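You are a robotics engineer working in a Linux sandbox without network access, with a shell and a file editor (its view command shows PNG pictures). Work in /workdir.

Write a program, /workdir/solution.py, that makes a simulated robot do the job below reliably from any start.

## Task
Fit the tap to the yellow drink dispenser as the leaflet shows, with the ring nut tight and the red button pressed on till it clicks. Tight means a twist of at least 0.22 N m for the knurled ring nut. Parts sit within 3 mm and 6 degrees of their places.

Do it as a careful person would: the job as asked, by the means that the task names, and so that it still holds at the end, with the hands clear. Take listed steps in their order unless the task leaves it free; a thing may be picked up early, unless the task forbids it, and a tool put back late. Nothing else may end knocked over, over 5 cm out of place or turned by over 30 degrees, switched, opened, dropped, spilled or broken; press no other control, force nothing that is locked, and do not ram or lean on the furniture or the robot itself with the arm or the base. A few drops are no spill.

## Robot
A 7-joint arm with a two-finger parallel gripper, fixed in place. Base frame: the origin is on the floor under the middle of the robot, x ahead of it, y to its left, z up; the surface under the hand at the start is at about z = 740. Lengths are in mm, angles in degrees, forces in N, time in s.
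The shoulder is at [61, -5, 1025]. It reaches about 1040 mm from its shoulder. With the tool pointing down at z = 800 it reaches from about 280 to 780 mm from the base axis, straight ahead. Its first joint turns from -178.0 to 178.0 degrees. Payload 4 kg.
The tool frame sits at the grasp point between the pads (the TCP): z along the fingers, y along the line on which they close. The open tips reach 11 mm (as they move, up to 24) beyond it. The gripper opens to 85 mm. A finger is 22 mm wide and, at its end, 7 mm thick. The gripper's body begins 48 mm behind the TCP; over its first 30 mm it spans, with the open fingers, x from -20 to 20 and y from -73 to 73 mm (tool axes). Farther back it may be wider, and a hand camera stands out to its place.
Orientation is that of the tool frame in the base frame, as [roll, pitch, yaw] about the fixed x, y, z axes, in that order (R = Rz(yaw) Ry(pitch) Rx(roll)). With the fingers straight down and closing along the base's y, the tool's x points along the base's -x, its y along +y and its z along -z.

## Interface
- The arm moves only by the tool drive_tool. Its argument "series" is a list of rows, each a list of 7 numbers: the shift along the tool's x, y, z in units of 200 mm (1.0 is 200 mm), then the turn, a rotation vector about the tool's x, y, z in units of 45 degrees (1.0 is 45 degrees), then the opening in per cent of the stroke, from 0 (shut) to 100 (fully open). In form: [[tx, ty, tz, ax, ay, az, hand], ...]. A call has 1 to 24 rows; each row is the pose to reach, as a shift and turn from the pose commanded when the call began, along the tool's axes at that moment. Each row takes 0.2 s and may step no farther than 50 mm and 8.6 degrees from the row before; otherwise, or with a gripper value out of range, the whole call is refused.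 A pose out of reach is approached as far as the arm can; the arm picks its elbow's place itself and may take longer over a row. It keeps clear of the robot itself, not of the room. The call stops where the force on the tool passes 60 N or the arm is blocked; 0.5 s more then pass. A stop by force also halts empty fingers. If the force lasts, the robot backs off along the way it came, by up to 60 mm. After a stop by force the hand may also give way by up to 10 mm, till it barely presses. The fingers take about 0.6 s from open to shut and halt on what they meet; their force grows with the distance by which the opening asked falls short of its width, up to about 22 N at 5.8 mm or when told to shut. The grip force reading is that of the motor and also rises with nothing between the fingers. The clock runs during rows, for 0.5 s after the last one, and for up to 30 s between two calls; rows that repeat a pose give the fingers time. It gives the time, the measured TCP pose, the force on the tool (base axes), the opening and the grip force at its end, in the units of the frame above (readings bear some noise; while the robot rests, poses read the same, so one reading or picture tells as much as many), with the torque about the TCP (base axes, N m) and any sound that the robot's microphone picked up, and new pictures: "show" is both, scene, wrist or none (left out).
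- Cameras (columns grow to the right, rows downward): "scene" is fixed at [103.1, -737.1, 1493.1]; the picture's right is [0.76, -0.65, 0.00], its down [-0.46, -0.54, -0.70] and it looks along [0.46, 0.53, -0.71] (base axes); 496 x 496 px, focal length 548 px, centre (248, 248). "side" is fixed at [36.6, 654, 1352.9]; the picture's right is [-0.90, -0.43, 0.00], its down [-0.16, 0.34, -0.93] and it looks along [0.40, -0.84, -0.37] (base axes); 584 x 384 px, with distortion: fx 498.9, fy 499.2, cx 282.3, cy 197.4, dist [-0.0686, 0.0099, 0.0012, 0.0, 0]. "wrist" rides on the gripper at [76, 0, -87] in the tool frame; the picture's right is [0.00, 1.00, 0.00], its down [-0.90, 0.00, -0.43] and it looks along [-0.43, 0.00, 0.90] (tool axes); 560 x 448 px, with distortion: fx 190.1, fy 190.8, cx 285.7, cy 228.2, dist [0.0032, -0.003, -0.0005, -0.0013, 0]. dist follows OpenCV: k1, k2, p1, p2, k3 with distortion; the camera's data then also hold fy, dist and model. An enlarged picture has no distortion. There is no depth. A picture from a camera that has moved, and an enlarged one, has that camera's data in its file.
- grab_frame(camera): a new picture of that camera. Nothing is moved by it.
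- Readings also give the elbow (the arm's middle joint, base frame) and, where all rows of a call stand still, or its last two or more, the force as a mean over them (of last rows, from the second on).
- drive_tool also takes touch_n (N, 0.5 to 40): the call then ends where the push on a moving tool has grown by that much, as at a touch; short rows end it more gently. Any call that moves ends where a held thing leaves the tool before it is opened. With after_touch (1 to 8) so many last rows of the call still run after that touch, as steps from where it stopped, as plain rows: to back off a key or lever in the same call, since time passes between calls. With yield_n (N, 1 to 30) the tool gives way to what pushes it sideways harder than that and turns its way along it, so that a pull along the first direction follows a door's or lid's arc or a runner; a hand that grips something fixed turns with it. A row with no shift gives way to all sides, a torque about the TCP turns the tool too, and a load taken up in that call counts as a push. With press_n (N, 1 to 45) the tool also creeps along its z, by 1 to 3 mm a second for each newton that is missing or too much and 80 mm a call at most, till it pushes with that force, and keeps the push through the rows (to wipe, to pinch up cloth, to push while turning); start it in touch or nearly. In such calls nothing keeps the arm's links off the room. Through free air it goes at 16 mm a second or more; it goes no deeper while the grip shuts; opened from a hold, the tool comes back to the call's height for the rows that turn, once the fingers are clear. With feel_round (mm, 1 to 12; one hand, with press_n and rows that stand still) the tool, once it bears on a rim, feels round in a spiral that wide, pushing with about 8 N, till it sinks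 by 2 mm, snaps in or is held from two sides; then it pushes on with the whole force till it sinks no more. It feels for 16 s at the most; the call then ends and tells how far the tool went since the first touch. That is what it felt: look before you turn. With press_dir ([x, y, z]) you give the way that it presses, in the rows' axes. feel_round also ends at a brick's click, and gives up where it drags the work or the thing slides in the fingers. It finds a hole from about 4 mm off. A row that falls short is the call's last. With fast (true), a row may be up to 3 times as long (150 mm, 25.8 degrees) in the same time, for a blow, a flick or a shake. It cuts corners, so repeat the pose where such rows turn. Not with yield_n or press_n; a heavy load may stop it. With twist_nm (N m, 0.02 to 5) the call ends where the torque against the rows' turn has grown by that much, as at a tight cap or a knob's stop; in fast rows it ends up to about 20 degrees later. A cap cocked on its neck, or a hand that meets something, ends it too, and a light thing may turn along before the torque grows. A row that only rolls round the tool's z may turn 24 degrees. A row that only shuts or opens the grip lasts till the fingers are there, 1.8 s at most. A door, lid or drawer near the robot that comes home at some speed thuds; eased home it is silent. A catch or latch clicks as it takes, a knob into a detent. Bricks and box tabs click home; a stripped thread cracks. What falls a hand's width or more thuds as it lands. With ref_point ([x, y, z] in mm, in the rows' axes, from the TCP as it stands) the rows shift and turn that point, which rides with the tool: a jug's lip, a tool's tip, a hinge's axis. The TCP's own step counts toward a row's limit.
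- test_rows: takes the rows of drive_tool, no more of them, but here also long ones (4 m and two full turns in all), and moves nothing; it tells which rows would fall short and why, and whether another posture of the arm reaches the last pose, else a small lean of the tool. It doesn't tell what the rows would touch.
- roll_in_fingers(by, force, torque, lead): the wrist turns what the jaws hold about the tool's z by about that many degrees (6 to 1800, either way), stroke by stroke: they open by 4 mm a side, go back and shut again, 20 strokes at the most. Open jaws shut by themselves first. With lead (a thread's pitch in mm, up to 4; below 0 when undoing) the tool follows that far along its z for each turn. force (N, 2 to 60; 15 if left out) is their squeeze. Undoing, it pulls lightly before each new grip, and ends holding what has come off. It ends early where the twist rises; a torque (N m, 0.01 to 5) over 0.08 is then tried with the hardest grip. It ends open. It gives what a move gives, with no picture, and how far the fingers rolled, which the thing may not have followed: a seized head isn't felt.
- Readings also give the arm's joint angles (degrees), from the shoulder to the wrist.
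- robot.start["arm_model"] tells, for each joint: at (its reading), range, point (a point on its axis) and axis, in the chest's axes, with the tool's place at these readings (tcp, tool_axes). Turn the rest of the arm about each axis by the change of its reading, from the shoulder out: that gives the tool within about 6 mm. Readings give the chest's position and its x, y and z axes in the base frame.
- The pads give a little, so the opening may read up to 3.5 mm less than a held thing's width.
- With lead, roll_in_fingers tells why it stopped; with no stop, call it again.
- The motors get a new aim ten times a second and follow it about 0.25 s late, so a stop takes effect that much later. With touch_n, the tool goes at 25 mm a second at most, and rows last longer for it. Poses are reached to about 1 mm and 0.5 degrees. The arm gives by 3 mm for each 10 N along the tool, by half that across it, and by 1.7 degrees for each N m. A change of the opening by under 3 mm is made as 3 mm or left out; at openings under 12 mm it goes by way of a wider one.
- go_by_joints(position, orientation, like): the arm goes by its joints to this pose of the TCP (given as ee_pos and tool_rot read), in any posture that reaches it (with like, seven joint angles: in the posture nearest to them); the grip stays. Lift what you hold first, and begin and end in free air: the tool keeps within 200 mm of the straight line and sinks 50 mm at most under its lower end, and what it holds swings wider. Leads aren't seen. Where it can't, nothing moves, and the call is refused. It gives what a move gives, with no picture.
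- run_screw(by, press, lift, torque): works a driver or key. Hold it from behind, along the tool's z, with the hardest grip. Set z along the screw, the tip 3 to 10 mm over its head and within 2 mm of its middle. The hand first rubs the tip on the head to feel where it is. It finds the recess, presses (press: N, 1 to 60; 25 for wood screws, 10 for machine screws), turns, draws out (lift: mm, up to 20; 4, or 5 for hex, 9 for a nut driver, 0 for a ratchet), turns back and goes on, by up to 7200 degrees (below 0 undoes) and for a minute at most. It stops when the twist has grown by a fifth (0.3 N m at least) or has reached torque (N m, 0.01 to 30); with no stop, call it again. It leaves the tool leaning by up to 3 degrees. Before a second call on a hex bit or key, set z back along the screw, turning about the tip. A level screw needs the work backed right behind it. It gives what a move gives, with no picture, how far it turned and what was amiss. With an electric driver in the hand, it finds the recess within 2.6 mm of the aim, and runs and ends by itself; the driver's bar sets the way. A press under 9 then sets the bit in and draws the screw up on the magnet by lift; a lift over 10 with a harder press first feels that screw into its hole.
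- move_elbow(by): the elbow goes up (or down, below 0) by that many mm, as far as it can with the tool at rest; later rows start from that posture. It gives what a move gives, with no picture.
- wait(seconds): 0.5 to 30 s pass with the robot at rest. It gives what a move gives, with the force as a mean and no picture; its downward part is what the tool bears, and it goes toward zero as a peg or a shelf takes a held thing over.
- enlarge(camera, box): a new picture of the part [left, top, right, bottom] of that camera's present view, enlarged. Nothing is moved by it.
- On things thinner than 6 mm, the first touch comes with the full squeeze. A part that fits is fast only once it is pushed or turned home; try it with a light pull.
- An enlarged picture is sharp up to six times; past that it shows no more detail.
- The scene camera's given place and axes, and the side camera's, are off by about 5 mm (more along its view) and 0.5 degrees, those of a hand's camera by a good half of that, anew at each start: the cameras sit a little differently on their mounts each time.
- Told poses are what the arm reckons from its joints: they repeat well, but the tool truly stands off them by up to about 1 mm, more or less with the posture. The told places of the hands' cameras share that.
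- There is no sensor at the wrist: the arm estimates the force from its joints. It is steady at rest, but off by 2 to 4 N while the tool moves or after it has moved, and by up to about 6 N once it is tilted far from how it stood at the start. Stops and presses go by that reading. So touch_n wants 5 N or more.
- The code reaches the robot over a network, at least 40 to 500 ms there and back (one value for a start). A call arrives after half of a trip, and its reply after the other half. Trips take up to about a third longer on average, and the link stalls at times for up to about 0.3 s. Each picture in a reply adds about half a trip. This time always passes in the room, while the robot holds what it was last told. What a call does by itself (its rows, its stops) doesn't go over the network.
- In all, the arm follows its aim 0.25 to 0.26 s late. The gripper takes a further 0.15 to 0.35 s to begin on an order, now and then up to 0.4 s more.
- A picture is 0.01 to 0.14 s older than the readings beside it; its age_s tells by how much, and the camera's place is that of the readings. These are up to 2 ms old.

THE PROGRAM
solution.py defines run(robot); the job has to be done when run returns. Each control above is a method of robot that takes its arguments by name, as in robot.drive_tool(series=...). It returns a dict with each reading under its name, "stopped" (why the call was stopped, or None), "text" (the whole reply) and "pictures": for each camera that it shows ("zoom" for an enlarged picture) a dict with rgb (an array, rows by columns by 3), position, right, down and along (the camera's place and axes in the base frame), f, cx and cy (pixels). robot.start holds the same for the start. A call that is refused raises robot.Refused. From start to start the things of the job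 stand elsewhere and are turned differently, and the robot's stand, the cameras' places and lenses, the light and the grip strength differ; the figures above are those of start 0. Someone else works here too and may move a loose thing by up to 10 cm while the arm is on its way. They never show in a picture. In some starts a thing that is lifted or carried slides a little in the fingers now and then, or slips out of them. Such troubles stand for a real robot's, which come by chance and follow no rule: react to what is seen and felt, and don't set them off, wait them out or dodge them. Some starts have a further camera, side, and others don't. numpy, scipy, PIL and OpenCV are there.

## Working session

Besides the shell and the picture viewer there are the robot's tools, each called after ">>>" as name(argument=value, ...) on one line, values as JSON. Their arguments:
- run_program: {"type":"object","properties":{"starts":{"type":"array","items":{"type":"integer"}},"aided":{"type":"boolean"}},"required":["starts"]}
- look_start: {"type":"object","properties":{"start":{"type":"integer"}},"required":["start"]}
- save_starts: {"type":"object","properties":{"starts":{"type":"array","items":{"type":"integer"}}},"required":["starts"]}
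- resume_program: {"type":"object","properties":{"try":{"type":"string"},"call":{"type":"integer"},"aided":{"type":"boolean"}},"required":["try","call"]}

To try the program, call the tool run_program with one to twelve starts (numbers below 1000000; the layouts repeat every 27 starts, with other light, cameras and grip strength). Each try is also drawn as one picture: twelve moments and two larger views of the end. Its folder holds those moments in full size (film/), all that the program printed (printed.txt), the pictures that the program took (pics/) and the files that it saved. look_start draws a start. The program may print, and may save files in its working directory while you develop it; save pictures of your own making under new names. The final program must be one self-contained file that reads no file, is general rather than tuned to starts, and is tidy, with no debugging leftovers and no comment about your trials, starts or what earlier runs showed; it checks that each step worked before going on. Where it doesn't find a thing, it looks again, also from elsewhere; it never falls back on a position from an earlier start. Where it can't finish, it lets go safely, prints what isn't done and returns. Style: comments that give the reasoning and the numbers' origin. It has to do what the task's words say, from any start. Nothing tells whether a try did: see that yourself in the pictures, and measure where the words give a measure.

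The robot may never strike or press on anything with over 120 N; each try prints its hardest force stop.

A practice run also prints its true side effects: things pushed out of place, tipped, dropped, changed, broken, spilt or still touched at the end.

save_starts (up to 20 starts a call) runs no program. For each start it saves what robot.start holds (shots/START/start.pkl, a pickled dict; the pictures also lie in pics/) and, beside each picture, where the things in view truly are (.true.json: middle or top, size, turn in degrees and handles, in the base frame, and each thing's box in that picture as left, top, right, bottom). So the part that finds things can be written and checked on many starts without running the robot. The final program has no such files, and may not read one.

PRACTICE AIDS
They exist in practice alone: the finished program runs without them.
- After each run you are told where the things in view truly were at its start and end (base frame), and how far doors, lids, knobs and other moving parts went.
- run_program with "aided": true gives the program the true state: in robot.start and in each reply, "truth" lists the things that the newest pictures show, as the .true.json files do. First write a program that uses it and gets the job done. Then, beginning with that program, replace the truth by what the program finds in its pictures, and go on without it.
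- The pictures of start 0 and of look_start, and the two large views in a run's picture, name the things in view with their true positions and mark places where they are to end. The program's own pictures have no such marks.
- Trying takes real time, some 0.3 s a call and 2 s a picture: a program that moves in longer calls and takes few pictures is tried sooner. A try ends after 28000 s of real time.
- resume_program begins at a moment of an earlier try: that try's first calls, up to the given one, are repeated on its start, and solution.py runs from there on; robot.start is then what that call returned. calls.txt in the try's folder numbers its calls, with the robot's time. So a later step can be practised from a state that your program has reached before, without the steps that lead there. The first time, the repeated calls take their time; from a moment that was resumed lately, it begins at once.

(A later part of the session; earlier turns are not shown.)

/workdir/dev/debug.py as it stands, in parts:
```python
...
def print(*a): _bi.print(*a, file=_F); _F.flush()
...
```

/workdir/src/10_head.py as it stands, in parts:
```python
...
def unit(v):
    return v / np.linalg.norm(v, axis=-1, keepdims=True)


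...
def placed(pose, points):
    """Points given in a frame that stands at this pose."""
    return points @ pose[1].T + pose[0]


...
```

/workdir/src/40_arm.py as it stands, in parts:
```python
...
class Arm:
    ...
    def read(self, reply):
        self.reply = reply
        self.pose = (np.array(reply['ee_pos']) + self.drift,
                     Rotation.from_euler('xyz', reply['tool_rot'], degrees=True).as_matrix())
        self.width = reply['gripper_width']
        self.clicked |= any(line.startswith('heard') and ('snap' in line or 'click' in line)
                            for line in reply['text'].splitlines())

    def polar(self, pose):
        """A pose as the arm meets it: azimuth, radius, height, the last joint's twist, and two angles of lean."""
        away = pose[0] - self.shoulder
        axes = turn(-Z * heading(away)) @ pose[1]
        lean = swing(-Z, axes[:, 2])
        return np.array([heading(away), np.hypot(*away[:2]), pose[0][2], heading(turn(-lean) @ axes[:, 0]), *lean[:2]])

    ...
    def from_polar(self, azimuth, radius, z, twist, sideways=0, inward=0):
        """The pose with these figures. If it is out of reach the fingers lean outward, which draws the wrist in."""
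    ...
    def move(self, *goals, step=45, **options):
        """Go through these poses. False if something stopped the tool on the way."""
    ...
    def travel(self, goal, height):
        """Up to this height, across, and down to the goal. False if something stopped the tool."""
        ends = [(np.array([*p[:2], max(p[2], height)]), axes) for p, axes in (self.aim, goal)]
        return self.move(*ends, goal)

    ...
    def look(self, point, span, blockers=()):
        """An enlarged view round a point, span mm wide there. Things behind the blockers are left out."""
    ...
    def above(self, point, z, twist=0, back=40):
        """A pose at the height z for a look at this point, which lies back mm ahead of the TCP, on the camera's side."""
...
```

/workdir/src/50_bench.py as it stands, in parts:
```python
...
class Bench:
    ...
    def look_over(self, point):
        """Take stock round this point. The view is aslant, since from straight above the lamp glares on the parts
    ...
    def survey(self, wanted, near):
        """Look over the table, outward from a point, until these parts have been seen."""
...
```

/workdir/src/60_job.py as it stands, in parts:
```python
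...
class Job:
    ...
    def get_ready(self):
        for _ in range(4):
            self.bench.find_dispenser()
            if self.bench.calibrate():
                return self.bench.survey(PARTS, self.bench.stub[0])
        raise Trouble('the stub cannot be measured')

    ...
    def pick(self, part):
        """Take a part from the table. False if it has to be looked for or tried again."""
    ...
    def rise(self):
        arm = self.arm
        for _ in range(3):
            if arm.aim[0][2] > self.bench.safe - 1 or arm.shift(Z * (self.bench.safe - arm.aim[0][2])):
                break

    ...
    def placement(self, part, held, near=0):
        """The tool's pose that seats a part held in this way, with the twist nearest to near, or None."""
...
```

```bash
cd /workdir && cat src/60_job.py; cat dev/debug.py; cat tools/build.sh
```

```text
# ---------------------------------------------------------------------------------------------------- the job

class Job:
    HOVER = 55  # the fingertips stay this far over their goal for the last look; the stem stands 48 high at most

    def __init__(self, robot):
        self.arm = Arm(robot)
        self.bench = Bench(self.arm)
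        self.held = None  # the pose, in the tool frame, of the part in the fingers
        self.sightings = 0  # how many measurements that pose rests on

    def get_ready(self):
        for _ in range(4):
            self.bench.find_dispenser()
            if self.bench.calibrate():
                return self.bench.survey(PARTS, self.bench.stub[0])
        raise Trouble('the stub cannot be measured')

    # Taking a part

    def grasp_pose(self, part, pose, yaw, lean):
        """The tool's pose that holds a standing part, leaning about the line on which the fingers close."""
        axes = pointing_down(yaw) @ turn(Y * lean)
        hold = max(part.hold, 1.2 + 11 * abs(np.sin(np.radians(lean))))  # a leaning finger's corner is lower
        return pose[0] + Z * hold - axes[:, 2] * tip(part.width), axes

    def choose_grasp(self, part, pose, extra=(), present=None):
        """The (yaw, lean) that keeps best clear of the neighbours and from which the part can also be fitted.

        The present one is kept if it is nearly as good."""
        arm = self.arm
        points = np.vstack([self.bench.obstacles(pose[0][2] + 2, but=part), *extra])
        points = points[np.linalg.norm((points - pose[0])[:, :2], axis=1) < 220]
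        ways = [(yaw, lean) for yaw in range(0, 360, 8) for lean in (0, 4, -4, 8, -8, 12, -12, 16, -16, 22, -22)]
        options = []
        for yaw, lean in ways:
            # The spout is taken across its nozzle; beyond 24 degrees from that a pad would meet it.
            askew = abs(wrap(2 * (yaw - heading(pose[1][:, 0])))) / 2 if part is SPOUT_PART else 0
            grasp = self.grasp_pose(part, pose, yaw, lean)
            if askew > 24 or not arm.suits(grasp) or not arm.reaches(raised(grasp, 20)):
                continue
            gap = clearance(grasp, part.width + 12, points)
            if gap > 0.5:
                # The leaflet stands beyond the parts, so the camera is best kept to one side.
                outward = abs(abs(arm.polar(grasp)[3]) - 90)
                cost = askew / 4 + abs(lean) + outward / 30 - 3 * min(gap, 10) - 6 * ((yaw, lean) == present)
                options.append((cost, yaw, lean, grasp))
        for _, yaw, lean, grasp in sorted(options, key=lambda option: option[0]):
            # With a margin, since it will sit a little differently in the fingers.
            if all(self.placement(part, joined(inverse(grasp), (pose[0], turn(Z * off) @ pose[1]))) for off in (-5, 5)):
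                return yaw, lean
        raise Trouble(f'the hand cannot get at the {part.name}')

    def board_points(self, view, pose):
        """Points on the board near a part that stands on the table, where a fingertip must not come down."""
        bench = self.bench
        z = bench.top + FLOOR + BOARD
        grid = np.array([(pose[0][0] + x, pose[0][1] + y, z) for x in range(-45, 46, 3) for y in range(-45, 46, 3)])
        grid = grid[view.sees(grid) & (z > pose[0][2] + 2)]
        r, g, b = (view.sample(cv2.blur(view.rgb, (5, 5)), grid) / bench.white).T
        return grid[(r > 1.3 * b) & (r < 1.6 * g)]

    def pick(self, part):
        """Take a part from the table. False if it has to be looked for or tried again."""
        arm, bench = self.arm, self.bench
        pose = bench.loose[part]
        way = self.choose_grasp(part, pose)
        for _ in range(3):
            hover = raised(self.grasp_pose(part, pose, *way), self.HOVER)
            arm.opening = part.width + 12
            if np.linalg.norm(hover[0] - arm.aim[0]) > 12 or np.linalg.norm(turn_from(hover[1], arm.aim[1])) > 8:
                arm.travel((hover[0] * [1, 1, 0] + Z * bench.safe, hover[1]), bench.safe)
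            if arm.feel(hover, force=9, step=8):
                return False
            # Things may have been moved while the hand was on its way: look round, then closely at the part.
            around = bench.look_down(pose[0], 260)
            bench.take_stock(around)
            seen = bench.spot(bench.look_down(placed(pose, part.shape.middle), 100), part, pose[0], 15)
            if not seen:
                return False
            pose = bench.loose[part] = seen
            before, way = way, self.choose_grasp(part, pose, [self.board_points(around, pose)], way)
            if way == before:
                break
        else:
            return False
        grasp = self.grasp_pose(part, pose, *way)
        arm.settle(raised(grasp, part.shape.points[:, 2].max() - part.hold + 2))
        if arm.feel(grasp) and arm.pose[0][2] > grasp[0][2] + 2:
            arm.shift(Z * 30)
            return False
        for _ in range(6):  # rubber that gives can make the fingers halt early
            arm.grip(part.squeeze)
            if not arm.reply['stopped']:
                break
        self.held = joined(inverse(arm.pose), pose)
        self.held[0][1] = 0  # the fingers centre it
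        self.sightings = 3  # the table's known height makes this worth several pictures
        del bench.loose[part]
        arm.shift(Z * 15, step=8)
        self.rise()
        return self.inspect(part)

    def rise(self):
        arm = self.arm
        for _ in range(3):
            if arm.aim[0][2] > self.bench.safe - 1 or arm.shift(Z * (self.bench.safe - arm.aim[0][2])):
                break

    def inspect(self, part):
        """Measure how the part sits in the fingers. False if it isn't there."""
        arm = self.arm
        found = []
        place, axes = joined(arm.pose, self.held)
        if abs(arm.width - part.width) < 7:
            view = arm.look(placed((place, axes), part.shape.middle), 110 if part is SPOUT_PART else 90)
            place, axes = joined(arm.pose, self.held)
            across = arm.pose[1][:, 1]
            # Rubber is flattened between the pads, which themselves give by 1.1 mm.
            squash = np.eye(3) - np.outer(across, across) * max(1 - (arm.width + 1.1) / part.width, 0) * (part.squeeze > 0)
            # The pads let it slide along them and pitch between them; a spout can also roll like a wheel.
            turns = [across * 4] + [axes[:, 2] * 2] * (part is SPOUT_PART)
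            for pitch in (0, 15, -15, 30, -30):
                pitched = squash @ turn(across * pitch) @ axes
                for _, start in sweep(view, part.shape, pitched, place[2], place, 8 if pitch == 0 else 20, count=1):
                    score, pose = fit([view], part.shape, (start, pitched), free_shifts(view, start), turns)
                    found.append((score, (pose[0], np.linalg.solve(squash, pose[1]))))
                if found and found[-1][0] > 0.6:
                    break
        score, pose = max(found, key=lambda f: f[0], default=(0, None))
        if score < 0.45:
            self.held = None
            return False
        # One picture gives the distance only to 1 or 2 mm and the pitch to 2 degrees. So long as the part
        # shows no sign of having slid, these are averaged with what was known.
        before, now = placed((place, axes), part.shape.middle), placed(pose, part.shape.middle)
        ray, pitch = unit(now - view.eye), turn_from(axes, pose[1])
        slid = np.linalg.norm(np.cross(now - before, ray)) > 1.2 or np.linalg.norm(pitch) > 4
        self.sightings = 1 if slid else self.sightings + 1
        axes = turn(pitch / self.sightings) @ axes
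        middle = now - ray * ((now - before) @ ray) * (1 - 1 / self.sightings)
        self.held = joined(inverse(arm.pose), (middle - axes @ part.shape.middle, axes))
        return True

    # Fitting a part

    def placement(self, part, held, near=0):
        """The tool's pose that seats a part held in this way, with the twist nearest to near, or None."""
        arm, (top, axes) = self.arm, self.bench.stub
        ribs = np.vstack([placed((top, axes), box_skin(box)) for box in DISPENSER[2:]])
        # Only the spout has a way round.
        poses = [joined((top + Z * part.seat, turn(Z * spin) @ axes), inverse(held))
                 for spin in ([0] if part is SPOUT_PART else range(0, 360, 10))]
        for pose in sorted(poses, key=lambda p: abs(arm.polar(p)[3] - near)):
            if (arm.suits(pose) and arm.reaches(raised(pose, self.entry(part) - part.seat + 5))
                    and clearance(pose, part.width + 8, ribs) > 1):
                return pose
        return None

    def entry(self, part):
        """The height from the stub's top at which a part's underside meets it, or the stem's head."""
        return 10 if part is BUTTON_PART else 0

    def place(self, part):
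        """Bring the held part down on the stub till it rests. False if it is lost or won't go on."""
        arm, bench = self.arm, self.bench
        for _ in range(4):
            goal = self.placement(part, self.held)
            if not goal:
                return False
            lift = self.entry(part) - part.seat + 6
            # Stand off, so that the part doesn't hide the stub.
            aside = goal[0] + Z * (lift + 6) - 62 * unit(goal[1][:, 0] * [1, 1, 0]), goal[1]
            arrived = arm.travel(aside, bench.safe)
            if not self.inspect(part):
                return False
            if not arrived:
                continue
            view = arm.look(bench.stub[0] - Z * 20, 130, [placed(joined(arm.pose, self.held), part.shape.points)])
            if not bench.measure_stub(view):
                self.rise()
                bench.find_dispenser()
                continue
            goal = self.placement(part, self.held, arm.polar(goal)[3])
            if not goal:
                return False
            arm.settle(raised(goal, lift))
            if not self.inspect(part):
                return False
            goal = self.placement(part, self.held, arm.polar(goal)[3])
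            if not goal:
                return False
            arm.settle(raised(goal, lift - 3))
            for force in (7, 10, 10):  # a ring that rubs on the thread stops the hand early
                arm.feel(raised(goal, -1.5), force)
                # The nut stops where its thread begins, 4 mm up, and the button 1 mm up.
                if arm.pose[0][2] < goal[0][2] + (6.5 if part is NUT_PART else 3):
                    return True
            arm.move(raised(goal, lift), step=10)
        return False

    def let_go(self, part):
        self.arm.grip(part.width + 8)
        self.held = None

    def seated(self, part, height):
        """Back off and see whether the part is on the stub at this height.

        It has play there, which one view would take for height, so there is one from above and one aslant."""
        arm, bench = self.arm, self.bench
        arm.move((arm.aim[0] * [1, 1, 0] + Z * (bench.top + 55), arm.aim[1]), step=15)
        arm.grip(70)
        views = [arm.look(bench.stub[0] - Z * 20, 130)]
        arm.shift(-70 * unit(arm.aim[1][:, 0] * [1, 1, 0]))
        views.append(arm.look(bench.stub[0] - Z * 20, 130))
        others = bench.fitted_solids() + list(STUB.solids)
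        bench.fitted[part] = height
        if bench.measure_stub(views[1]):
            shape = Shape(*part.shape.solids, hidden_by=[solid.moved(-height) for solid in others])
            score, (place, _) = fit(views, shape, raised(bench.stub, height), (X, Y, Z * 2), blurs=(1.0, 0.5, 0.25))
            if score > 0.35 and np.linalg.norm(place - bench.stub[0] - Z * height) < 2.4:
                return True
        del bench.fitted[part]
        return False

    def tighten(self):
        """Screw the nut down, from a hand that stands open round it. True once it has taken well over 0.22 N m."""
        arm, bench = self.arm, self.bench
        for _ in range(8):  # it runs free for about three turns, and a stroke is 290 degrees
            azimuth = heading(bench.stub[0] - arm.shoulder)
            # The fingertips are on the nut's lower half, and 8 mm over the spout's nozzle.
            around = bench.stub[0] + Z * 3.5
            upright = pointing_down(azimuth + arm.polar(arm.aim)[3])
            if not arm.move((around, upright), (around, pointing_down(azimuth + 145))):
                return False
            if not bench.measure_stub(arm.look(bench.stub[0] - Z * 20, 130), within=4):
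                return False
            arm.settle((bench.stub[0] + Z * 3.5, pointing_down(azimuth + 145)))
            arm.grip(0)
            if abs(arm.width - 35) > 3:
                return False
            if self.stroke(azimuth):
                return True
        return False

    def stroke(self, azimuth):
        """Turn the gripped nut as far as the wrist goes, and let go. True if it became tight on the way."""
        arm = self.arm
        # The dispenser turns along on the table at 0.25 N m; pressed down by 10 N it bears about 0.4.
        pressed = self.bench.stub[0] - Z * 2.5
        arm.move((pressed, pointing_down(azimuth + 145)))
        # The torque shows in its reading and in the hand's lag, 1.7 degrees for each N m. Each scatters by
        # 0.08 N m and has an offset, so their mean is compared with what it was while the nut ran free.
        readings, twists, twist, tight = [], [0], 145, False
        while twist > -145 and not tight:
            twist -= 16 if readings and twists[-1] < 0.12 else 4  # from free to tight takes about 20 degrees
            axes = pointing_down(azimuth + twist)
            if not arm.move((pressed, axes)):
                break
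            readings.append((arm.reply['ft_torque'][2] + turn_from(axes, arm.pose[1])[2] / 1.7) / 2)
            twists.append(readings[-1] - np.median([0.1, 0.1, 0.1] + readings[:-5]))
            # If it stays up for long and rises no more, the fingers or the dispenser are slipping.
            tight = sum(twists[-3:]) / 3 > 0.29 or sum(twists[-6:]) / 6 > 0.23
        arm.move((pressed + Z * 5, arm.pose[1]))
        arm.grip(48)
        return tight

    def press_button(self):
        """Press on the button with the shut fingertips, harder each time, till it clicks."""
        arm, bench = self.arm, self.bench
        top = bench.stub[0] + Z * (BUTTON_PART.seat + 23 + tip(0))
        over = top + Z * 8, pointing_down(heading(top - arm.shoulder) + arm.polar(arm.aim)[3])
        arm.move(raised(over, 14))
        arm.grip(0)
        for force in (15, 22, 32):
            arm.settle(over)
            arm.feel(raised(over, -12 - force), force=force, step=1.5)  # the arm gives 0.8 mm for each newton
            arm.move(over, step=10)
            if arm.clicked:
                break
        return arm.clicked

    def fit_part(self, part):
        arm, bench = self.arm, self.bench
        last = bench.stub[0]
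        for _ in range(6):
            if part not in bench.loose:
                bench.survey([part], last)
                if part not in bench.loose:
                    raise Trouble(f'the {part.name} is not to be seen')
            last = bench.loose[part][0]
            if not self.pick(part):
                self.rise()
                bench.loose.pop(part, None)
                bench.look_over(last)
                continue
            arm.clicked = False
            if not self.place(part):
                raise Trouble('place failed')
            self.let_go(part)
            if part is NUT_PART:
                bench.fitted[part] = -23
                if not self.tighten():
                    raise Trouble('not tight')
                del bench.fitted[part]
            if not self.seated(part, part.seat):
                raise Trouble('not seated')
            if part is BUTTON_PART and not arm.clicked and not self.press_button():
                raise Trouble('no click')
            return
        raise Trouble(f'the {part.name} will not go on')


def run(robot):
    job = Job(robot)
    job.get_ready()
    for part in PARTS:
        job.fit_part(part)
    job.rise()
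    print('done', job.arm.clicked)


# ---- development wrapper (not part of the final program)
import pickle as _pk, time as _time, traceback as _tb
from PIL import Image as _Im
np.set_printoptions(suppress=True, precision=2, linewidth=200)
import builtins as _bi
_F = open('trace.txt', 'w')
def print(*a): _bi.print(*a, file=_F); _F.flush()
_TINT = []; _LOG = []; _ERR = []; _SHEET = []
def _name(shape):
    for n in ('SEAL', 'SPOUT', 'NUT', 'STEM', 'BUTTON', 'HOLDER'):
        if shape.solids[0] is globals()[n].solids[0]: return n.lower()
    return 'stub'
def _draw(view, shape, pose, text):
    s = view.scale(pose[0]); k = 3.2 / s
    c = view.project(pose[0] + pose[1] @ (shape.middle if _name(shape) != 'stub' else -Z * 15))
    M = np.array([[k, 0, 128 - k * c[0]], [0, k, 128 - k * c[1]]])
    im = cv2.warpAffine(view.rgb.astype(np.uint8), M, (256, 256), flags=cv2.INTER_CUBIC)
    P, _ = shape.outline(pose, view, 3.0)
    for u in np.round(view.project(placed(pose, P)) @ M[:, :2].T + M[:, 2]).astype(int):
        if 0 <= u[0] < 256 and 0 <= u[1] < 256: im[u[1], u[0]] = (0, 255, 0)
    cv2.putText(im, text, (2, 12), 0, .42, (255, 255, 0), 1)
    _SHEET.append(im)
_fit = fit
def fit(views, shape, pose, *a, **k):
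    s, p = _fit(views, shape, pose, *a, **k)
    v = views[0]
    if _QUIET[0] <= 0:
        _draw(v, shape, p, '%d %s %.2f z%.1f' % (getattr(v, 'n', -1), _name(shape), s, p[0][2]))
        print('    fit', getattr(v, 'n', -1), _name(shape), '%.2f' % s, p[0], 'tilt %.1f' % between(p[1][:, 2], Z), 'yaw %.1f' % heading(p[1][:, 0]))
    return s, p
_QUIET = [0]
_look = Arm.look
def _look2(self, point, span, blockers=()):
    v = _look(self, point, span, blockers); v.n = len(_LOG)
    _LOG.append(dict(picture=self.robot.last_zoom, mount=self.mount.copy(), free=cv2.imencode('.png', v.free)[1], pose=self.pose, width=self.width, point=np.array(point), truth=self.robot.last_truth))
    return v
Arm.look = _look2
class _Robot:
    def __init__(s, r): s.r = r; s.start = r.start; s.Refused = r.Refused; s.calls = 0; s.last_truth = None
    def __getattr__(s, n):
        f = getattr(s.r, n)
        def g(**k):
            r = f(**k); s.calls += 1
            if n == 'enlarge':
                z = dict(r['pictures']['zoom']); z['rgb'] = cv2.imencode('.jpg', z['rgb'], [1, 97])[1]; s.last_zoom = z; s.last_truth = r.get('truth')
            elif 'ee_pos' in r:
                extra = [l[:110] for l in r['text'].split('\n') if l.split(':')[0] not in ('t', 'ee_pos', 'tool_rot', 'wrist_force', 'ft_torque', 'gripper_width', 'grasp_force', 'joint angles', 'elbow', 'chest position', 'chest axes', 'mean force') and not l.startswith('joints allow')]
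                print('      #%d' % s.calls, n[:5], len(k.get('series', [])), r['t'], r['ee_pos'], r['tool_rot'], 'F', r['wrist_force'], 'Tz', r['ft_torque'][2], 'w', r['gripper_width'], r['grasp_force'], 'j7', r['joint angles'][6], *extra)
            return r
        return g
def _trace(cls, *names):
    for n in names:
        def wrap_(f, n=n):
            def g(self, *a, **k):
                print('  >', n, *[x.name for x in a if isinstance(x, Part)], '#%d' % self.arm.robot.calls)
                q = n in ('calibrate',); _QUIET[0] += q
                try: r = f(self, *a, **k)
                finally: _QUIET[0] -= q
                if n in ('find_dispenser', 'calibrate', 'measure_stub'): print('  <', n, r, self.stub[0], '%.1f' % heading(self.stub[1][:, 0]), self.arm.mount if n == 'calibrate' else '')
                elif n == 'inspect': print('  <', n, r, *([self.held[0], 'axis', self.held[1][:, 2].round(3), 'x', self.held[1][:, 0], 'n', self.sightings] if r else []))
                elif n == 'survey': print('  <', {p.name: q[0].round(1).tolist() for p, q in self.loose.items()})
                else: print('  <', n, r)
                return r
            return g
        if hasattr(cls, n): setattr(cls, n, wrap_(getattr(cls, n)))
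_trace(Bench, 'find_dispenser', 'calibrate', 'measure_stub', 'survey')
if 'Job' in globals(): _trace(Job, *[n for n in vars(Job) if not n.startswith('_') and callable(vars(Job)[n]) and n not in ('placement', 'entry', 'grasp_pose', 'board_points', 'rise')])
_tint = Bench.tint
def _tint2(self, colour, view):
    t = _tint(self, colour, view); _TINT.append((view.n, t, (colour / self.white).round())); return t; print('    tint', view.n, t, (colour / self.white).round(), np.median(view.rgb[..., 1][view.free > 0])); return t
Bench.tint = _tint2
_run = run
def run(robot):
    t = _time.time(); r = _Robot(robot)
    try: _run(r)
    except Exception as e: print(_tb.format_exc()); _ERR.append(repr(e))
    _pk.dump(_LOG, open('log.pkl', 'wb'))
    for i in range(0, len(_SHEET), 42):
        ims = _SHEET[i:i + 42]
        ims += [ims[0] * 0] * (-len(ims) % 7)
        _Im.fromarray(np.vstack([np.hstack(ims[j:j + 7]) for j in range(0, len(ims), 7)])).save('fits%d.jpg' % (i // 42), quality=90)
    _bi.print(*_ERR, 'END real %.0f s, %d calls, %d looks' % (_time.time() - t, r.calls, len(_LOG)))
cd /workdir; cat src/*.py "$@" > solution.py; python -m py_compile solution.py && wc -l solution.py
```

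View /workdir/start0/pics/000_scene.png

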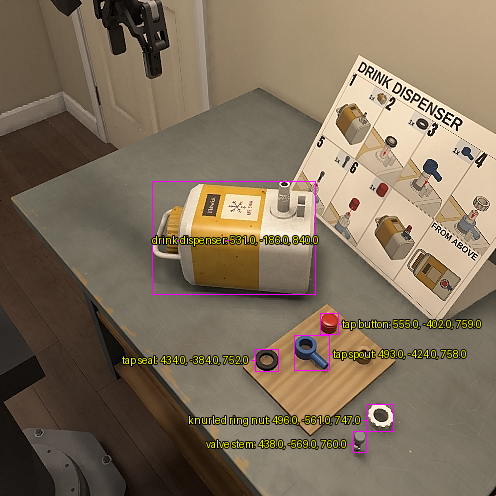

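```bash
cd /workdir && ls; ls dev tools; ls runs 2>/dev/null | tail -40; cat dev/lg.py; cat dev/base1.py | head -60
```

```text
__pycache__
dev
pics
runs
shots
solution.py
src
start0
tools
dev:
base0.py
base1.py
debug.py
e1.py
e10.py
e2.py
e3.py
e4.py
e5.py
e6.py
e7.py
e8.py
e9.py
lg.py
m1.py
m2.py
m3.py
m4.py
m5.py
meas.py
t1.py
t2.py
t3.py
t4.py
truth.py

tools:
build.sh
lag.py
last.sh
mont.py
pr.sh
tz.py
001_start0
003_start0
004_start0
005_start0
006_start0
007_start0
008_start0
009_start0
010_start0
011_start0
012_start0
013_start0
013_start6
014_start0
015_start0
016_start0
016_start1
016_start4
016_start6
017_start0
017_start1
017_start4
017_start6
018_start4
019_start0
019_start10
019_start11
019_start12
019_start13
019_start2
019_start3
019_start5
019_start7
019_start8
019_start9
020_start5
021_start5
import pickle,time,sys,glob
from PIL import Image
for f in sorted(glob.glob('/workdir/src/*.py')): exec(open(f).read())
exec(open('/workdir/dev/t1.py').read().split("if __name__")[0].split("linewidth=200)")[1])
np.set_printoptions(suppress=True,precision=2,linewidth=200)
def load(run):
    L=pickle.load(open(f'/workdir/runs/{run}/log.pkl','rb')); V=[]
    for n,l in enumerate(L):
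        p=dict(l['picture']); p['rgb']=cv2.imdecode(p['rgb'],1); v=View(p,l['mount']); v.free=cv2.imdecode(l['free'],0); v.n=n; v.l=l
        v.truth={t['name'].split()[-1]:t for t in (l['truth'] or [])}; V.append(v)
    return V
import numpy as np, pickle
from PIL import Image
from scipy.spatial.transform import Rotation as Rot
np.set_printoptions(suppress=True,precision=2,linewidth=200)
def down(yaw):
    c,s=np.cos(np.radians(yaw)),np.sin(np.radians(yaw))
    return np.array([[c,s,0],[s,-c,0],[0,0,-1.]])
def azim(P): return np.degrees(np.arctan2(P[1],P[0]-60))
class Arm:
    def __init__(s,robot):
        s.r=robot; s.take(robot.start); s.hand=100 if s.w>84 else 0; s.log=[]; s.sync()
    def sync(s): s.cp=s.p.copy(); s.cR=s.R.copy()
    def take(s,r):
        s.last=r
        s.p=np.array(r['ee_pos'],float); s.R=Rot.from_euler('xyz',r['tool_rot'],degrees=True).as_matrix()
        s.w=r['gripper_width']; s.q=r['joint angles']; s.F=np.array(r['wrist_force'])
        return r
    def show(s,tag=''):
        r=s.last
        print(tag,'|',r['t'],r['ee_pos'],r['tool_rot'],'cmd',s.cp,'F',r['wrist_force'],'T',r['ft_torque'],'w',r['gripper_width'],r['grasp_force'],'|', [l for l in r['text'].split('\n') if not l.split(':')[0] in ('t','ee_pos','tool_rot','wrist_force','ft_torque','gripper_width','grasp_force','joint angles','elbow','chest position','chest axes','mean force') and not l.startswith('joints allow')])
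    def move(s,p=None,R=None,hand=None,step=45,hold=1,**kw):
        p=s.cp if p is None else np.array(p,float); R=s.cR if R is None else R
        if hand is not None: s.hand=hand
        d=s.cR.T@(p-s.cp); a=Rot.from_matrix(s.cR.T@R).as_rotvec(degrees=True)
        n=int(max(1,np.ceil(np.linalg.norm(d)/step),np.ceil(np.linalg.norm(a)/8.3)))
        n=min(n,24)
        rows=[list(d*k/n/200)+list(a*k/n/45)+[s.hand] for k in range(1,n+1)]
        rows=(rows+[rows[-1]]*hold)[:24]
        r=s.take(s.r.drive_tool(series=[[float(v) for v in r] for r in rows],**kw))
        s.cp=p.copy(); s.cR=R
        if r['stopped'] or 'press_n' in kw or 'out of reach' in r['text']: s.sync()
        elif abs(s.F[2])<4: s.cp+=.4*(s.p-s.cp)
        return r
    def fine(s,p,R=None):
        for k in range(4):
            s.move(p,R)
            if np.linalg.norm((s.p-p)[:2])<.45: break
    def z(s,z,**kw): return s.move([s.cp[0],s.cp[1],z],**kw)
    def grip(s,mm):
        s.hand=min(100,mm/.85)
        return s.take(s.r.drive_tool(series=[[0,0,0,0,0,0,s.hand]]*2))
    def zoom(s,P,name,half=47,camera='wrist'):
        pic=s.r.grab_frame(camera=camera)['pictures'][camera]
        v=np.array(P)-pic['position']; z=v@pic['along']
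        u=pic['cx']+pic['f']*(v@pic['right'])/z; w=pic['cy']+pic['f']*(v@pic['down'])/z
        box=[int(u-half),int(w-half*.8),int(u+half),int(w+half*.8)]
        r=s.r.enlarge(camera=camera,box=box); zp=r['pictures']['zoom']
        Image.fromarray(zp['rgb']).save(f'z_{name}.png')
        s.log.append(dict(name=name,pic=pic,zoom=zp,p=s.p,R=s.R,box=box,q=s.q,w=s.w))
        pickle.dump(s.log,open('log.pkl','wb'))
        return zp
def truth(r):
    return {t['name'].split()[-1]:t for t in r.get('truth',[])}
def tr(a,*names):
    T=truth(a.r.grab_frame(camera='scene'))
    print('   truth',[(n,T[n]['centre'],T[n]['yaw'],T[n]['tilt'],T[n]['foot_top_z']) for n in names if n in T])
```

```bash
cd /workdir && cat > dev/e11.py <<'EOF'

# experiment: drop every part somewhere on the way and photograph it where it lands
def run(robot):
    job = Job(robot); arm, bench = job.arm, job.bench
    job.get_ready()
    rng = np.random.default_rng(int(abs(bench.stub[0][0] * 100)))
    for part in PARTS:
        for _ in range(3):
            if part not in bench.loose: bench.survey([part], bench.stub[0])
            last = bench.loose[part][0]
            if job.pick(part): break
            job.rise(); bench.loose.pop(part, None); bench.look_over(last)
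        else: continue
        goal = job.placement(part, job.held)
        if not goal: continue
        aside = goal[0] * [1, 1, 0] + Z * bench.safe - 62 * unit(goal[1][:, 0] * [1, 1, 0]), goal[1]
        a, b = arm.polar(arm.aim), arm.polar(aside)
        f = min(1, rng.uniform(0, 1.25))
        arm.move(arm.from_polar(*(a + (b - a) * f)))
        at = arm.pose[0].round()
        arm.opening = part.width + 8
        arm.move(aside)
        robot.wait(seconds=2)
        key = dict(seal='seal', spout='spout', nut='nut', stem='stem', button='button')[part.name.split()[-1]]
        T = {t['name'].split()[-1]: t for t in robot.grab_frame(camera='scene').get('truth', [])}
        if key not in T:
            T = {t['name'].split()[-1]: t for t in robot.grab_frame(camera='wrist').get('truth', [])}
        t = T.get(key)
        _bi.print(key, 'f %.2f' % f, at[:2], '->', t and (np.round(t['centre']), 'tilt', t['tilt'], 'yaw', t['yaw'], 'moved %.0f' % np.linalg.norm((t['centre'] - at)[:2])))
        if t:
            c = np.array(t['centre'], float)
            arm.opening = 85
            arm.travel(arm.above(c, max(bench.safe + 12, c[2] + 200), 90, back=-70), bench.safe)
            arm.look(c, 340); _LOG[-1]['tag'] = key, 'far'
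            arm.travel(arm.above(c, max(c[2] + 100, 0) if np.linalg.norm((c - placed(bench.stub, -85 * X))[:2]) > 260 else bench.safe, 90, back=0), bench.safe)
            arm.look(c, 110); _LOG[-1]['tag'] = key, 'near'
            job.rise()
            _LOG[-1]['bench'] = bench.stub, bench.top, bench.white
EOF
cat dev/e11.py dev/debug.py > /tmp/x.py && sh tools/build.sh /tmp/x.py; python - <<'EOF'
import json,glob
print(open(glob.glob('/workdir/shots/0/pics/*scene*.true.json')[0]).read()[:1500])
EOF
```

```text
1217 solution.py
{"time_s": 0.0, "things": [{"name": "drink dispenser", "centre": [531.0, -186.0, 840.0], "size": [274.0, 144.0, 200.0], "yaw": -47.0, "tilt": 0, "foot_top_z": [740.0, 940.0], "box": [152, 181, 315, 294]}, {"name": "tap seal", "centre": [434.0, -384.0, 752.0], "size": [36.0, 36.0, 8.0], "yaw": 113.0, "tilt": 0, "foot_top_z": [748.0, 756.0], "box": [255, 349, 278, 371]}, {"name": "tap spout", "centre": [493.0, -424.0, 758.0], "size": [62.0, 34.0, 20.0], "yaw": -90.0, "tilt": 0, "foot_top_z": [748.0, 768.0], "box": [294, 335, 329, 370]}, {"name": "valve stem", "centre": [438.0, -569.0, 760.0], "size": [15.0, 15.0, 40.0], "yaw": -109.0, "tilt": 0, "foot_top_z": [740.0, 780.0], "box": [353, 431, 366, 452]}, {"name": "knurled ring nut", "centre": [496.0, -561.0, 747.0], "size": [36.0, 36.0, 14.0], "yaw": 153.0, "tilt": 0, "foot_top_z": [740.0, 754.0], "box": [367, 404, 393, 431]}, {"name": "tap button", "centre": [555.0, -402.0, 759.0], "size": [27.0, 27.0, 23.0], "yaw": -90.0, "tilt": 0, "foot_top_z": [748.0, 771.0], "box": [320, 313, 338, 334]}]}
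```

>>> run_program(starts=[27,28,29,30,31,32,33,34], aided=true)

```text
start 27: the program ran to its end; ended at 268 s after 144 calls; force stops 0; side effects: none; picture: runs/022_start27/film.png
truly, at the start (base frame, mm): drink dispenser middle [531.0, -186.0, 840.0], turned -47.0 degrees; tap seal middle [434.0, -384.0, 752.0], turned 113.0 degrees; tap spout middle [493.0, -424.0, 758.0], turned -90.0 degrees; valve stem middle [438.0, -568.0, 760.0], turned -109.0 degrees; knurled ring nut middle [496.0, -561.0, 747.0], turned 153.0 degrees; tap button middle [555.0, -402.0, 759.0], turned -90.0 degrees; tap parts board middle [495.0, -440.0, 752.0], turned -90.0 degrees; dispenser leaflet middle [819.0, -319.0, 873.0], turned -97.0 degrees
truly, at the end (base frame, mm): drink dispenser middle [531.0, -186.0, 840.0], turned -47.0 degrees; tap seal middle [511.0, -299.0, 744.0], turned 163.0 degrees; tap spout middle [485.0, -341.0, 750.0], turned -18.0 degrees; valve stem middle [440.0, -263.0, 747.0], turned -28.0 degrees; knurled ring nut middle [528.0, -485.0, 764.0], turned -171.0 degrees; tap button middle [462.0, -392.0, 759.0], turned -32.0 degrees; tap parts board middle [495.0, -440.0, 752.0], turned -90.0 degrees; dispenser leaflet middle [819.0, -319.0, 873.0], turned -97.0 degrees
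seal f 0.47 [ 487. -315.] -> (array([ 511., -299.,  744.]), 'tilt', 0, 'yaw', 163.0, 'moved 29')
spout f 0.07 [ 500. -396.] -> (array([ 485., -341.,  750.]), 'tilt', 180, 'yaw', -18.0, 'moved 57')
nut f 0.10 [ 510. -527.] -> (array([ 528., -485.,  764.]), 'tilt', 33, 'yaw', -171.0, 'moved 46')
stem f 0.69 [ 529. -329.] -> (array([ 440., -263.,  747.]), 'tilt', 85, 'yaw', -28.0, 'moved 111')
button f 0.33 [ 555. -341.] -> (array([ 462., -392.,  759.]), 'tilt', 0, 'yaw', -32.0, 'moved 106')
END real 138 s, 144 calls, 40 looks

start 28: the program ran to its end; ended at 319 s after 153 calls; force stops 0; side effects: tap button on the floor; tap nut is still touched; picture: runs/022_start28/film.png
truly, at the start (base frame, mm): drink dispenser middle [287.0, -403.0, 840.0], turned 119.0 degrees; tap seal middle [100.0, -521.0, 752.0], turned -133.0 degrees; tap spout middle [129.0, -578.0, 758.0], turned -133.0 degrees; valve stem middle [-25.0, -644.0, 760.0], turned -115.0 degrees; knurled ring nut middle [26.0, -706.0, 747.0], turned -168.0 degrees; tap button middle [167.0, -611.0, 759.0], turned 141.0 degrees; tap parts board middle [119.0, -591.0, 752.0], turned -133.0 degrees
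truly, at the end (base frame, mm): drink dispenser middle [287.0, -403.0, 840.0], turned 119.0 degrees; tap seal middle [109.0, -434.0, 744.0], turned -92.0 degrees; tap spout middle [221.0, -250.0, 750.0], turned -161.0 degrees; valve stem middle [208.0, -223.0, 747.0], turned -61.0 degrees; knurled ring nut middle [40.0, -83.0, 157.0], turned -155.0 degrees; tap button middle [277.0, -160.0, 12.0], turned 99.0 degrees
truly, parts that move: brown mailer front wall turns from 90 (shut) to 0 (open) degrees: 0 at the start, 0 to 0 on the way, 0 at the end; brown mailer right front ear turns from 90 (shut) to 0 (open) degrees: -0 at the start, -0 to -0 on the way, -0 at the end; brown mailer left front ear turns from 90 (shut) to 0 (open) degrees: -0 at the start, -0 to -0 on the way, -0 at the end
seal f 0.11 [ 121. -497.] -> (array([ 109., -434.,  744.]), 'tilt', 0, 'yaw', -92.0, 'moved 64')
spout f 0.93 [ 223. -291.] -> (array([ 222., -248.,  750.]), 'tilt', 0, 'yaw', -121.0, 'moved 43')
nut f 1.00 [ 218. -273.] -> (array([ 40., -83., 157.]), 'tilt', 90, 'yaw', -155.0, 'moved 260')
stem f 1.00 [ 213. -277.] -> (array([ 208., -223.,  747.]), 'tilt', 85, 'yaw', -61.0, 'moved 54')
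button f 1.00 [ 214. -277.] -> (array([ 277., -160.,   12.]), 'tilt', 180, 'yaw', 99.0, 'moved 133')
END real 163 s, 153 calls, 43 looks

start 29: the program ran to its end; ended at 243 s after 134 calls; force stops 0; side effects: none; picture: runs/022_start29/film.png
truly, at the start (base frame, mm): drink dispenser middle [521.0, -163.0, 840.0], turned -80.0 degrees; tap seal middle [433.0, -402.0, 752.0], turned -90.0 degrees; tap spout middle [493.0, -424.0, 758.0], turned -90.0 degrees; valve stem middle [520.0, -545.0, 760.0], turned -39.0 degrees; knurled ring nut middle [453.0, -513.0, 755.0], turned 94.0 degrees; tap button middle [564.0, -435.0, 759.0], turned 8.0 degrees
truly, at the end (base frame, mm): drink dispenser middle [521.0, -163.0, 840.0], turned -80.0 degrees; tap seal middle [491.0, -339.0, 744.0], turned -98.0 degrees; tap spout middle [517.0, -179.0, 894.0], turned 88.0 degrees; valve stem middle [498.0, -252.0, 904.0], turned -99.0 degrees; knurled ring nut middle [479.0, -444.0, 755.0], turned 118.0 degrees; tap button middle [372.0, -274.0, 754.0], turned -87.0 degrees; tap parts board middle [495.0, -440.0, 752.0], turned -90.0 degrees
truly, parts that move: brown mailer right front ear turns from 90 (shut) to 0 (open) degrees: -0 at the start, -0 to -0 on the way, -0 at the end; brown mailer front wall turns from 90 (shut) to 0 (open) degrees: 0 at the start, 0 to 0 on the way, 0 at the end; brown mailer left front ear turns from 90 (shut) to 0 (open) degrees: -0 at the start, -0 to -0 on the way, -0 at the end
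seal f 0.09 [ 443. -384.] -> (array([ 491., -339.,  744.]), 'tilt', 180, 'yaw', -98.0, 'moved 66')
spout f 0.63 [ 523. -268.] -> (array([ 517., -179.,  894.]), 'tilt', 180, 'yaw', 88.0, 'moved 89')
nut f 0.01 [ 455. -511.] -> (array([ 479., -444.,  755.]), 'tilt', 0, 'yaw', 118.0, 'moved 71')
stem f 0.73 [ 508. -294.] -> (array([ 498., -252.,  904.]), 'tilt', 0, 'yaw', -99.0, 'moved 43')
button f 0.62 [ 523. -292.] -> (array([ 372., -274.,  754.]), 'tilt', 90, 'yaw', -87.0, 'moved 152')
END real 129 s, 134 calls, 38 looks

start 30: the program did not end by itself; ended at 262 s after 136 calls; force stops 0; side effects: tap stem on the floor; picture: runs/022_start30/film.png
truly, at the start (base frame, mm): drink dispenser middle [345.0, -409.0, 840.0], turned -133.0 degrees; tap seal middle [105.0, -617.0, 752.0], turned -133.0 degrees; tap spout middle [184.0, -576.0, 758.0], turned 38.0 degrees; valve stem middle [31.0, -719.0, 760.0], turned 68.0 degrees; knurled ring nut middle [87.0, -752.0, 747.0], turned 36.0 degrees; tap button middle [214.0, -641.0, 759.0], turned -135.0 degrees
truly, at the end (base frame, mm): drink dispenser middle [345.0, -409.0, 840.0], turned -133.0 degrees; tap seal middle [189.0, -525.0, 744.0], turned 71.0 degrees; tap spout middle [209.0, -553.0, 754.0], turned 124.0 degrees; valve stem middle [647.0, -40.0, 7.0], turned 95.0 degrees; knurled ring nut middle [198.0, -613.0, 755.0], turned 93.0 degrees; tap button middle [214.0, -641.0, 759.0], turned -135.0 degrees
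truly, parts that move: brown mailer front wall turns from 90 (shut) to 0 (open) degrees: 0 at the start, 0 to 0 on the way, 0 at the end; brown mailer right front ear turns from 90 (shut) to 0 (open) degrees: -0 at the start, -0 to -0 on the way, -0 at the end; brown mailer left front ear turns from 90 (shut) to 0 (open) degrees: -0 at the start, -0 to -0 on the way, -0 at the end
seal f 0.03 [ 115. -611.] -> (array([ 188., -525.,  744.]), 'tilt', 180, 'yaw', 71.0, 'moved 113')
spout f 0.41 [ 205. -558.] -> (array([ 209., -553.,  754.]), 'tilt', 7, 'yaw', 124.0, 'moved 6')
nut f 0.37 [ 181. -632.] -> (array([ 198., -613.,  755.]), 'tilt', 0, 'yaw', 93.0, 'moved 25')
stem f 1.00 [ 261. -416.] -> (array([647., -40.,   7.]), 'tilt', 85, 'yaw', 95.0, 'moved 539')

start 31: the program ran to its end; ended at 317 s after 144 calls; force stops 0; side effects: none; picture: runs/022_start31/film.png
truly, at the start (base frame, mm): drink dispenser middle [319.0, -415.0, 840.0], turned -76.0 degrees; tap seal middle [140.0, -538.0, 752.0], turned -137.0 degrees; tap spout middle [165.0, -597.0, 758.0], turned -137.0 degrees; valve stem middle [76.0, -689.0, 760.0], turned 27.0 degrees; knurled ring nut middle [82.0, -767.0, 747.0], turned -33.0 degrees; tap button middle [224.0, -626.0, 759.0], turned -137.0 degrees
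truly, at the end (base frame, mm): 
truly, parts that move: brown mailer right front ear turns from 90 (shut) to 0 (open) degrees: -0 at the start, -0 to -0 on the way, -0 at the end; brown mailer right inner wall turns from 90 (shut) to 0 (open) degrees: 0 at the start, 0 to 0 on the way, 0 at the end; brown mailer right wall top turns from 90 (shut) to 0 (open) degrees: 0 at the start, 0 to 0 on the way, 0 at the end; brown mailer right outer wall turns from 90 (shut) to 0 (open) degrees: -0 at the start, -0 to -0 on the way, -0 at the end; brown mailer front wall turns from 90 (shut) to 0 (open) degrees: 0 at the start, 0 to 0 on the way, 0 at the end; brown mailer left front ear turns from 90 (shut) to 0 (open) degrees: -0 at the start, -0 to -0 on the way, -0 at the end
seal f 0.28 [ 192. -519.] -> (array([ 205., -506.,  744.]), 'tilt', 180, 'yaw', 84.0, 'moved 18')
spout f 0.16 [ 204. -568.] -> None
nut f 0.82 [ 290. -509.] -> None
stem f 0.30 [ 166. -626.] -> None
button f 0.34 [ 258. -575.] -> None
END real 166 s, 144 calls, 38 looks

start 32: the program ran to its end; ended at 285 s after 152 calls; force stops 0; side effects: tap button is still touched; picture: runs/022_start32/film.png
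truly, at the start (base frame, mm): drink dispenser middle [322.0, -486.0, 840.0], turned -89.0 degrees; tap seal middle [107.0, -590.0, 752.0], turned -136.0 degrees; tap spout middle [133.0, -648.0, 758.0], turned -136.0 degrees; valve stem middle [74.0, -766.0, 760.0], turned 31.0 degrees; knurled ring nut middle [3.0, -709.0, 747.0], turned -90.0 degrees; tap button middle [191.0, -678.0, 759.0], turned -136.0 degrees
truly, at the end (base frame, mm): drink dispenser middle [321.0, -552.0, 840.0], turned -89.0 degrees; tap seal middle [210.0, -654.0, 752.0], turned 10.0 degrees; tap spout middle [315.0, -570.0, 894.0], turned -95.0 degrees; valve stem middle [674.0, -494.0, 747.0], turned 129.0 degrees; knurled ring nut middle [65.0, -697.0, 755.0], turned -61.0 degrees; tap button middle [191.0, -683.0, 1008.0], turned -147.0 degrees; tap parts board middle [124.0, -660.0, 752.0], turned -136.0 degrees; dispenser leaflet middle [486.0, -754.0, 873.0], turned -133.0 degrees
seal f 0.48 [ 191. -644.] -> (array([ 205., -655.,  763.]), 'tilt', 43, 'yaw', -9.0, 'moved 18')
spout f 0.69 [ 271. -597.] -> (array([ 315., -570.,  894.]), 'tilt', 0, 'yaw', -95.0, 'moved 52')
nut f 0.05 [  22. -705.] -> (array([  65., -698.,  755.]), 'tilt', 0, 'yaw', -61.0, 'moved 44')
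stem f 0.99 [ 375. -640.] -> (array([ 674., -494.,  747.]), 'tilt', 85, 'yaw', 129.0, 'moved 333')
END real 137 s, 152 calls, 41 looks

start 33: the simulator could not run this start; take another

start 34: the simulator could not run this start; take another
```

```bash
cd /workdir && grep -n "inspect False" -B14 runs/017_start6/trace.txt | cut -c1-200 | grep -v "fit " | tail -22; echo ----; grep -n "inspect False" -B14 runs/019_start5/trace.txt | cut -c1-200 | grep -v "fit " | tail -16; echo ---;  grep -n "inspect False" -B40 runs/019_start7/trace.txt | cut -c1-200 | grep -v "fit " | tail -36
```

```text
413-      #274 drive 2 417.6 [418.7, -547.5, 797.7] [179.9, 0.0, 32.0] F [-1.0, 0.4, 0.3] Tz 0.04 w 14.8 41.4 j7 96.5
414-      #275 drive 3 418.8 [418.3, -547.9, 812.1] [179.9, 0.0, 32.0] F [0.3, 1.4, -1.3] Tz -0.37 w 14.8 41.7 j7 96.3
415-      #276 drive 6 420.7 [418.4, -548.4, 1029.0] [179.6, 0.1, 32.2] F [-0.8, 0.5, 0.6] Tz -0.05 w 14.8 41.6 j7 92.3
416-  > inspect valve stem #276
422-  < inspect True [-0.22  0.13 56.91] axis [-0.  0. -1.] x [ 0.85  0.53 -0.  ]
423-  < pick True
424-  > place valve stem #277
425-      #278 drive 13 424.2 [503.5, -272.6, 1029.7] [180.0, 0.0, -7.7] F [-0.8, 1.4, -0.7] Tz -0.01 w 0.0 30.3 j7 34.0 heard: thud stopped in row 9: the held thing left the tool; the commanded pose 
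426-  > inspect valve stem #278
427:  < inspect False
----
433-  > choose_grasp button #269
434-  < choose_grasp (224, 0)
435-      #270 drive 2 422.4 [191.6, -676.7, 796.2] [180.0, 0.1, -136.3] F [1.1, -1.4, 0.3] Tz -0.08 w 38.9 0.0 j7 -48.5
436-      #271 drive 2 423.4 [191.9, -676.8, 796.0] [180.0, 0.1, -135.8] F [0.9, -1.1, -0.1] Tz -0.21 w 38.9 0.0 j7 -48.1
437-      #272 drive 2 424.4 [192.0, -676.9, 796.4] [180.0, 0.1, -135.8] F [1.0, -1.2, -0.2] Tz -0.17 w 38.9 0.0 j7 -48.2
438-      #273 drive 2 425.5 [192.0, -676.9, 796.3] [180.0, 0.1, -136.3] F [0.8, -1.2, -0.3] Tz -0.02 w 38.9 0.1 j7 -48.6
439-      #274 drive 7 427.5 [192.5, -676.6, 779.5] [180.0, 0.1, -136.3] F [-0.7, -1.3, -0.3] Tz -0.1 w 38.9 0.0 j7 -48.4
440-      #275 drive 2 429.0 [193.1, -677.3, 779.7] [-179.8, -0.2, -136.0] F [-0.1, -1.4, 0.4] Tz -0.19 w 26.8 29.8 j7 -48.1
441-      #276 drive 3 430.2 [192.1, -677.1, 794.9] [-179.9, -0.2, -136.0] F [0.9, -1.3, -1.1] Tz 0.02 w 26.8 30.0 j7 -48.4
442-      #277 drive 7 432.2 [193.3, -676.8, 1028.2] [-174.3, -4.0, -136.3] F [0.9, -1.1, -0.1] Tz -0.05 w 16.3 2.8 j7 -52.4 heard: thud
443-  > inspect button #277
444:  < inspect False
---
58-  > pick seal #35
59-  > choose_grasp seal #35
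60-  < choose_grasp (176, 0)
61-      #36 drive 8 67.9 [21.3, -517.4, 1028.9] [179.9, -0.1, 175.9] F [-0.4, 0.5, -1.7] Tz 0.13 w 48.5 0.0 j7 -82.6
62-      #37 drive 20 75.0 [21.1, -518.0, 873.8] [179.9, -0.1, 175.8] F [-0.1, 1.3, -0.8] Tz 0.2 w 48.5 0.1 j7 -79.8
63-      #38 drive 7 77.9 [20.8, -517.3, 827.7] [179.8, -0.1, 175.8] F [-0.2, 1.4, -1.5] Tz 0.19 w 48.5 0.2 j7 -78.5
68-  > choose_grasp seal #40
69-  < choose_grasp (176, 0)
70-      #41 drive 3 83.2 [20.3, -515.8, 781.3] [179.8, -0.1, 175.8] F [-1.3, 0.8, -1.8] Tz 0.12 w 48.5 0.1 j7 -78.0
71-      #42 drive 2 84.4 [20.2, -517.0, 780.6] [179.9, -0.1, 175.8] F [-2.8, 0.5, -1.7] Tz 0.13 w 48.5 0.1 j7 -78.0
72-      #43 drive 2 85.6 [21.8, -517.2, 780.9] [179.9, -0.1, 176.3] F [-3.6, 1.3, -1.9] Tz 0.17 w 48.5 0.0 j7 -77.7
73-      #44 drive 2 87.0 [20.4, -517.2, 780.9] [179.9, -0.1, 176.3] F [-1.6, 1.1, -1.5] Tz 0.14 w 48.5 0.0 j7 -77.6
74-      #45 drive 4 88.8 [21.4, -516.4, 771.9] [179.9, -0.1, 175.8] F [-1.6, -0.1, -1.5] Tz 0.1 w 48.5 0.1 j7 -77.8
75-      #46 drive 2 90.5 [21.4, -516.5, 772.1] [179.9, -0.1, 175.8] F [-1.8, 0.2, -1.2] Tz 0.09 w 32.6 3.2 j7 -77.8
76-      #47 drive 3 92.1 [21.7, -516.1, 787.6] [179.9, -0.1, 175.8] F [-1.5, 0.5, -1.7] Tz 0.05 w 32.6 3.0 j7 -78.0
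77-      #48 drive 7 94.5 [20.7, -515.9, 1028.7] [-180.0, -0.1, 175.8] F [-0.6, 1.0, -1.6] Tz 0.19 w 32.6 3.5 j7 -82.3
78-  > inspect seal #48
80-  < inspect True [ 0.01 -0.09 24.13] axis [ 0.  0. -1.] x [-1.    0.07 -0.  ] n 4
81-  < pick True
82-  > place seal #49
83-      #50 drive 17 99.5 [225.2, -426.1, 976.5] [-179.9, -0.4, -79.1] F [-1.5, 0.9, -1.1] Tz 0.29 w 32.6 3.0 j7 -13.5
84-  > inspect seal #50
86-  < inspect True [-0.3   0.01 28.9 ] axis [ 0.01  0.   -1.  ] x [-1.    0.07 -0.01] n 1
87-  > measure_stub #52
89-  < measure_stub True [ 236.89 -486.73  940.5 ] -104.8 
90-      #53 drive 3 102.9 [236.9, -486.4, 975.1] [179.9, -0.8, -79.1] F [-0.9, 0.4, -1.6] Tz 0.16 w 31.1 0.1 j7 -12.2
91-      #54 drive 2 103.6 [236.9, -486.4, 975.2] [179.9, -0.8, -79.2] F [-1.0, 0.4, -1.6] Tz 0.18 w 31.1 0.0 j7 -12.2 stopped in row 1: the held thing left the tool; the commanded pose is now the mea
92-  > inspect seal #54
98:  < inspect False
```

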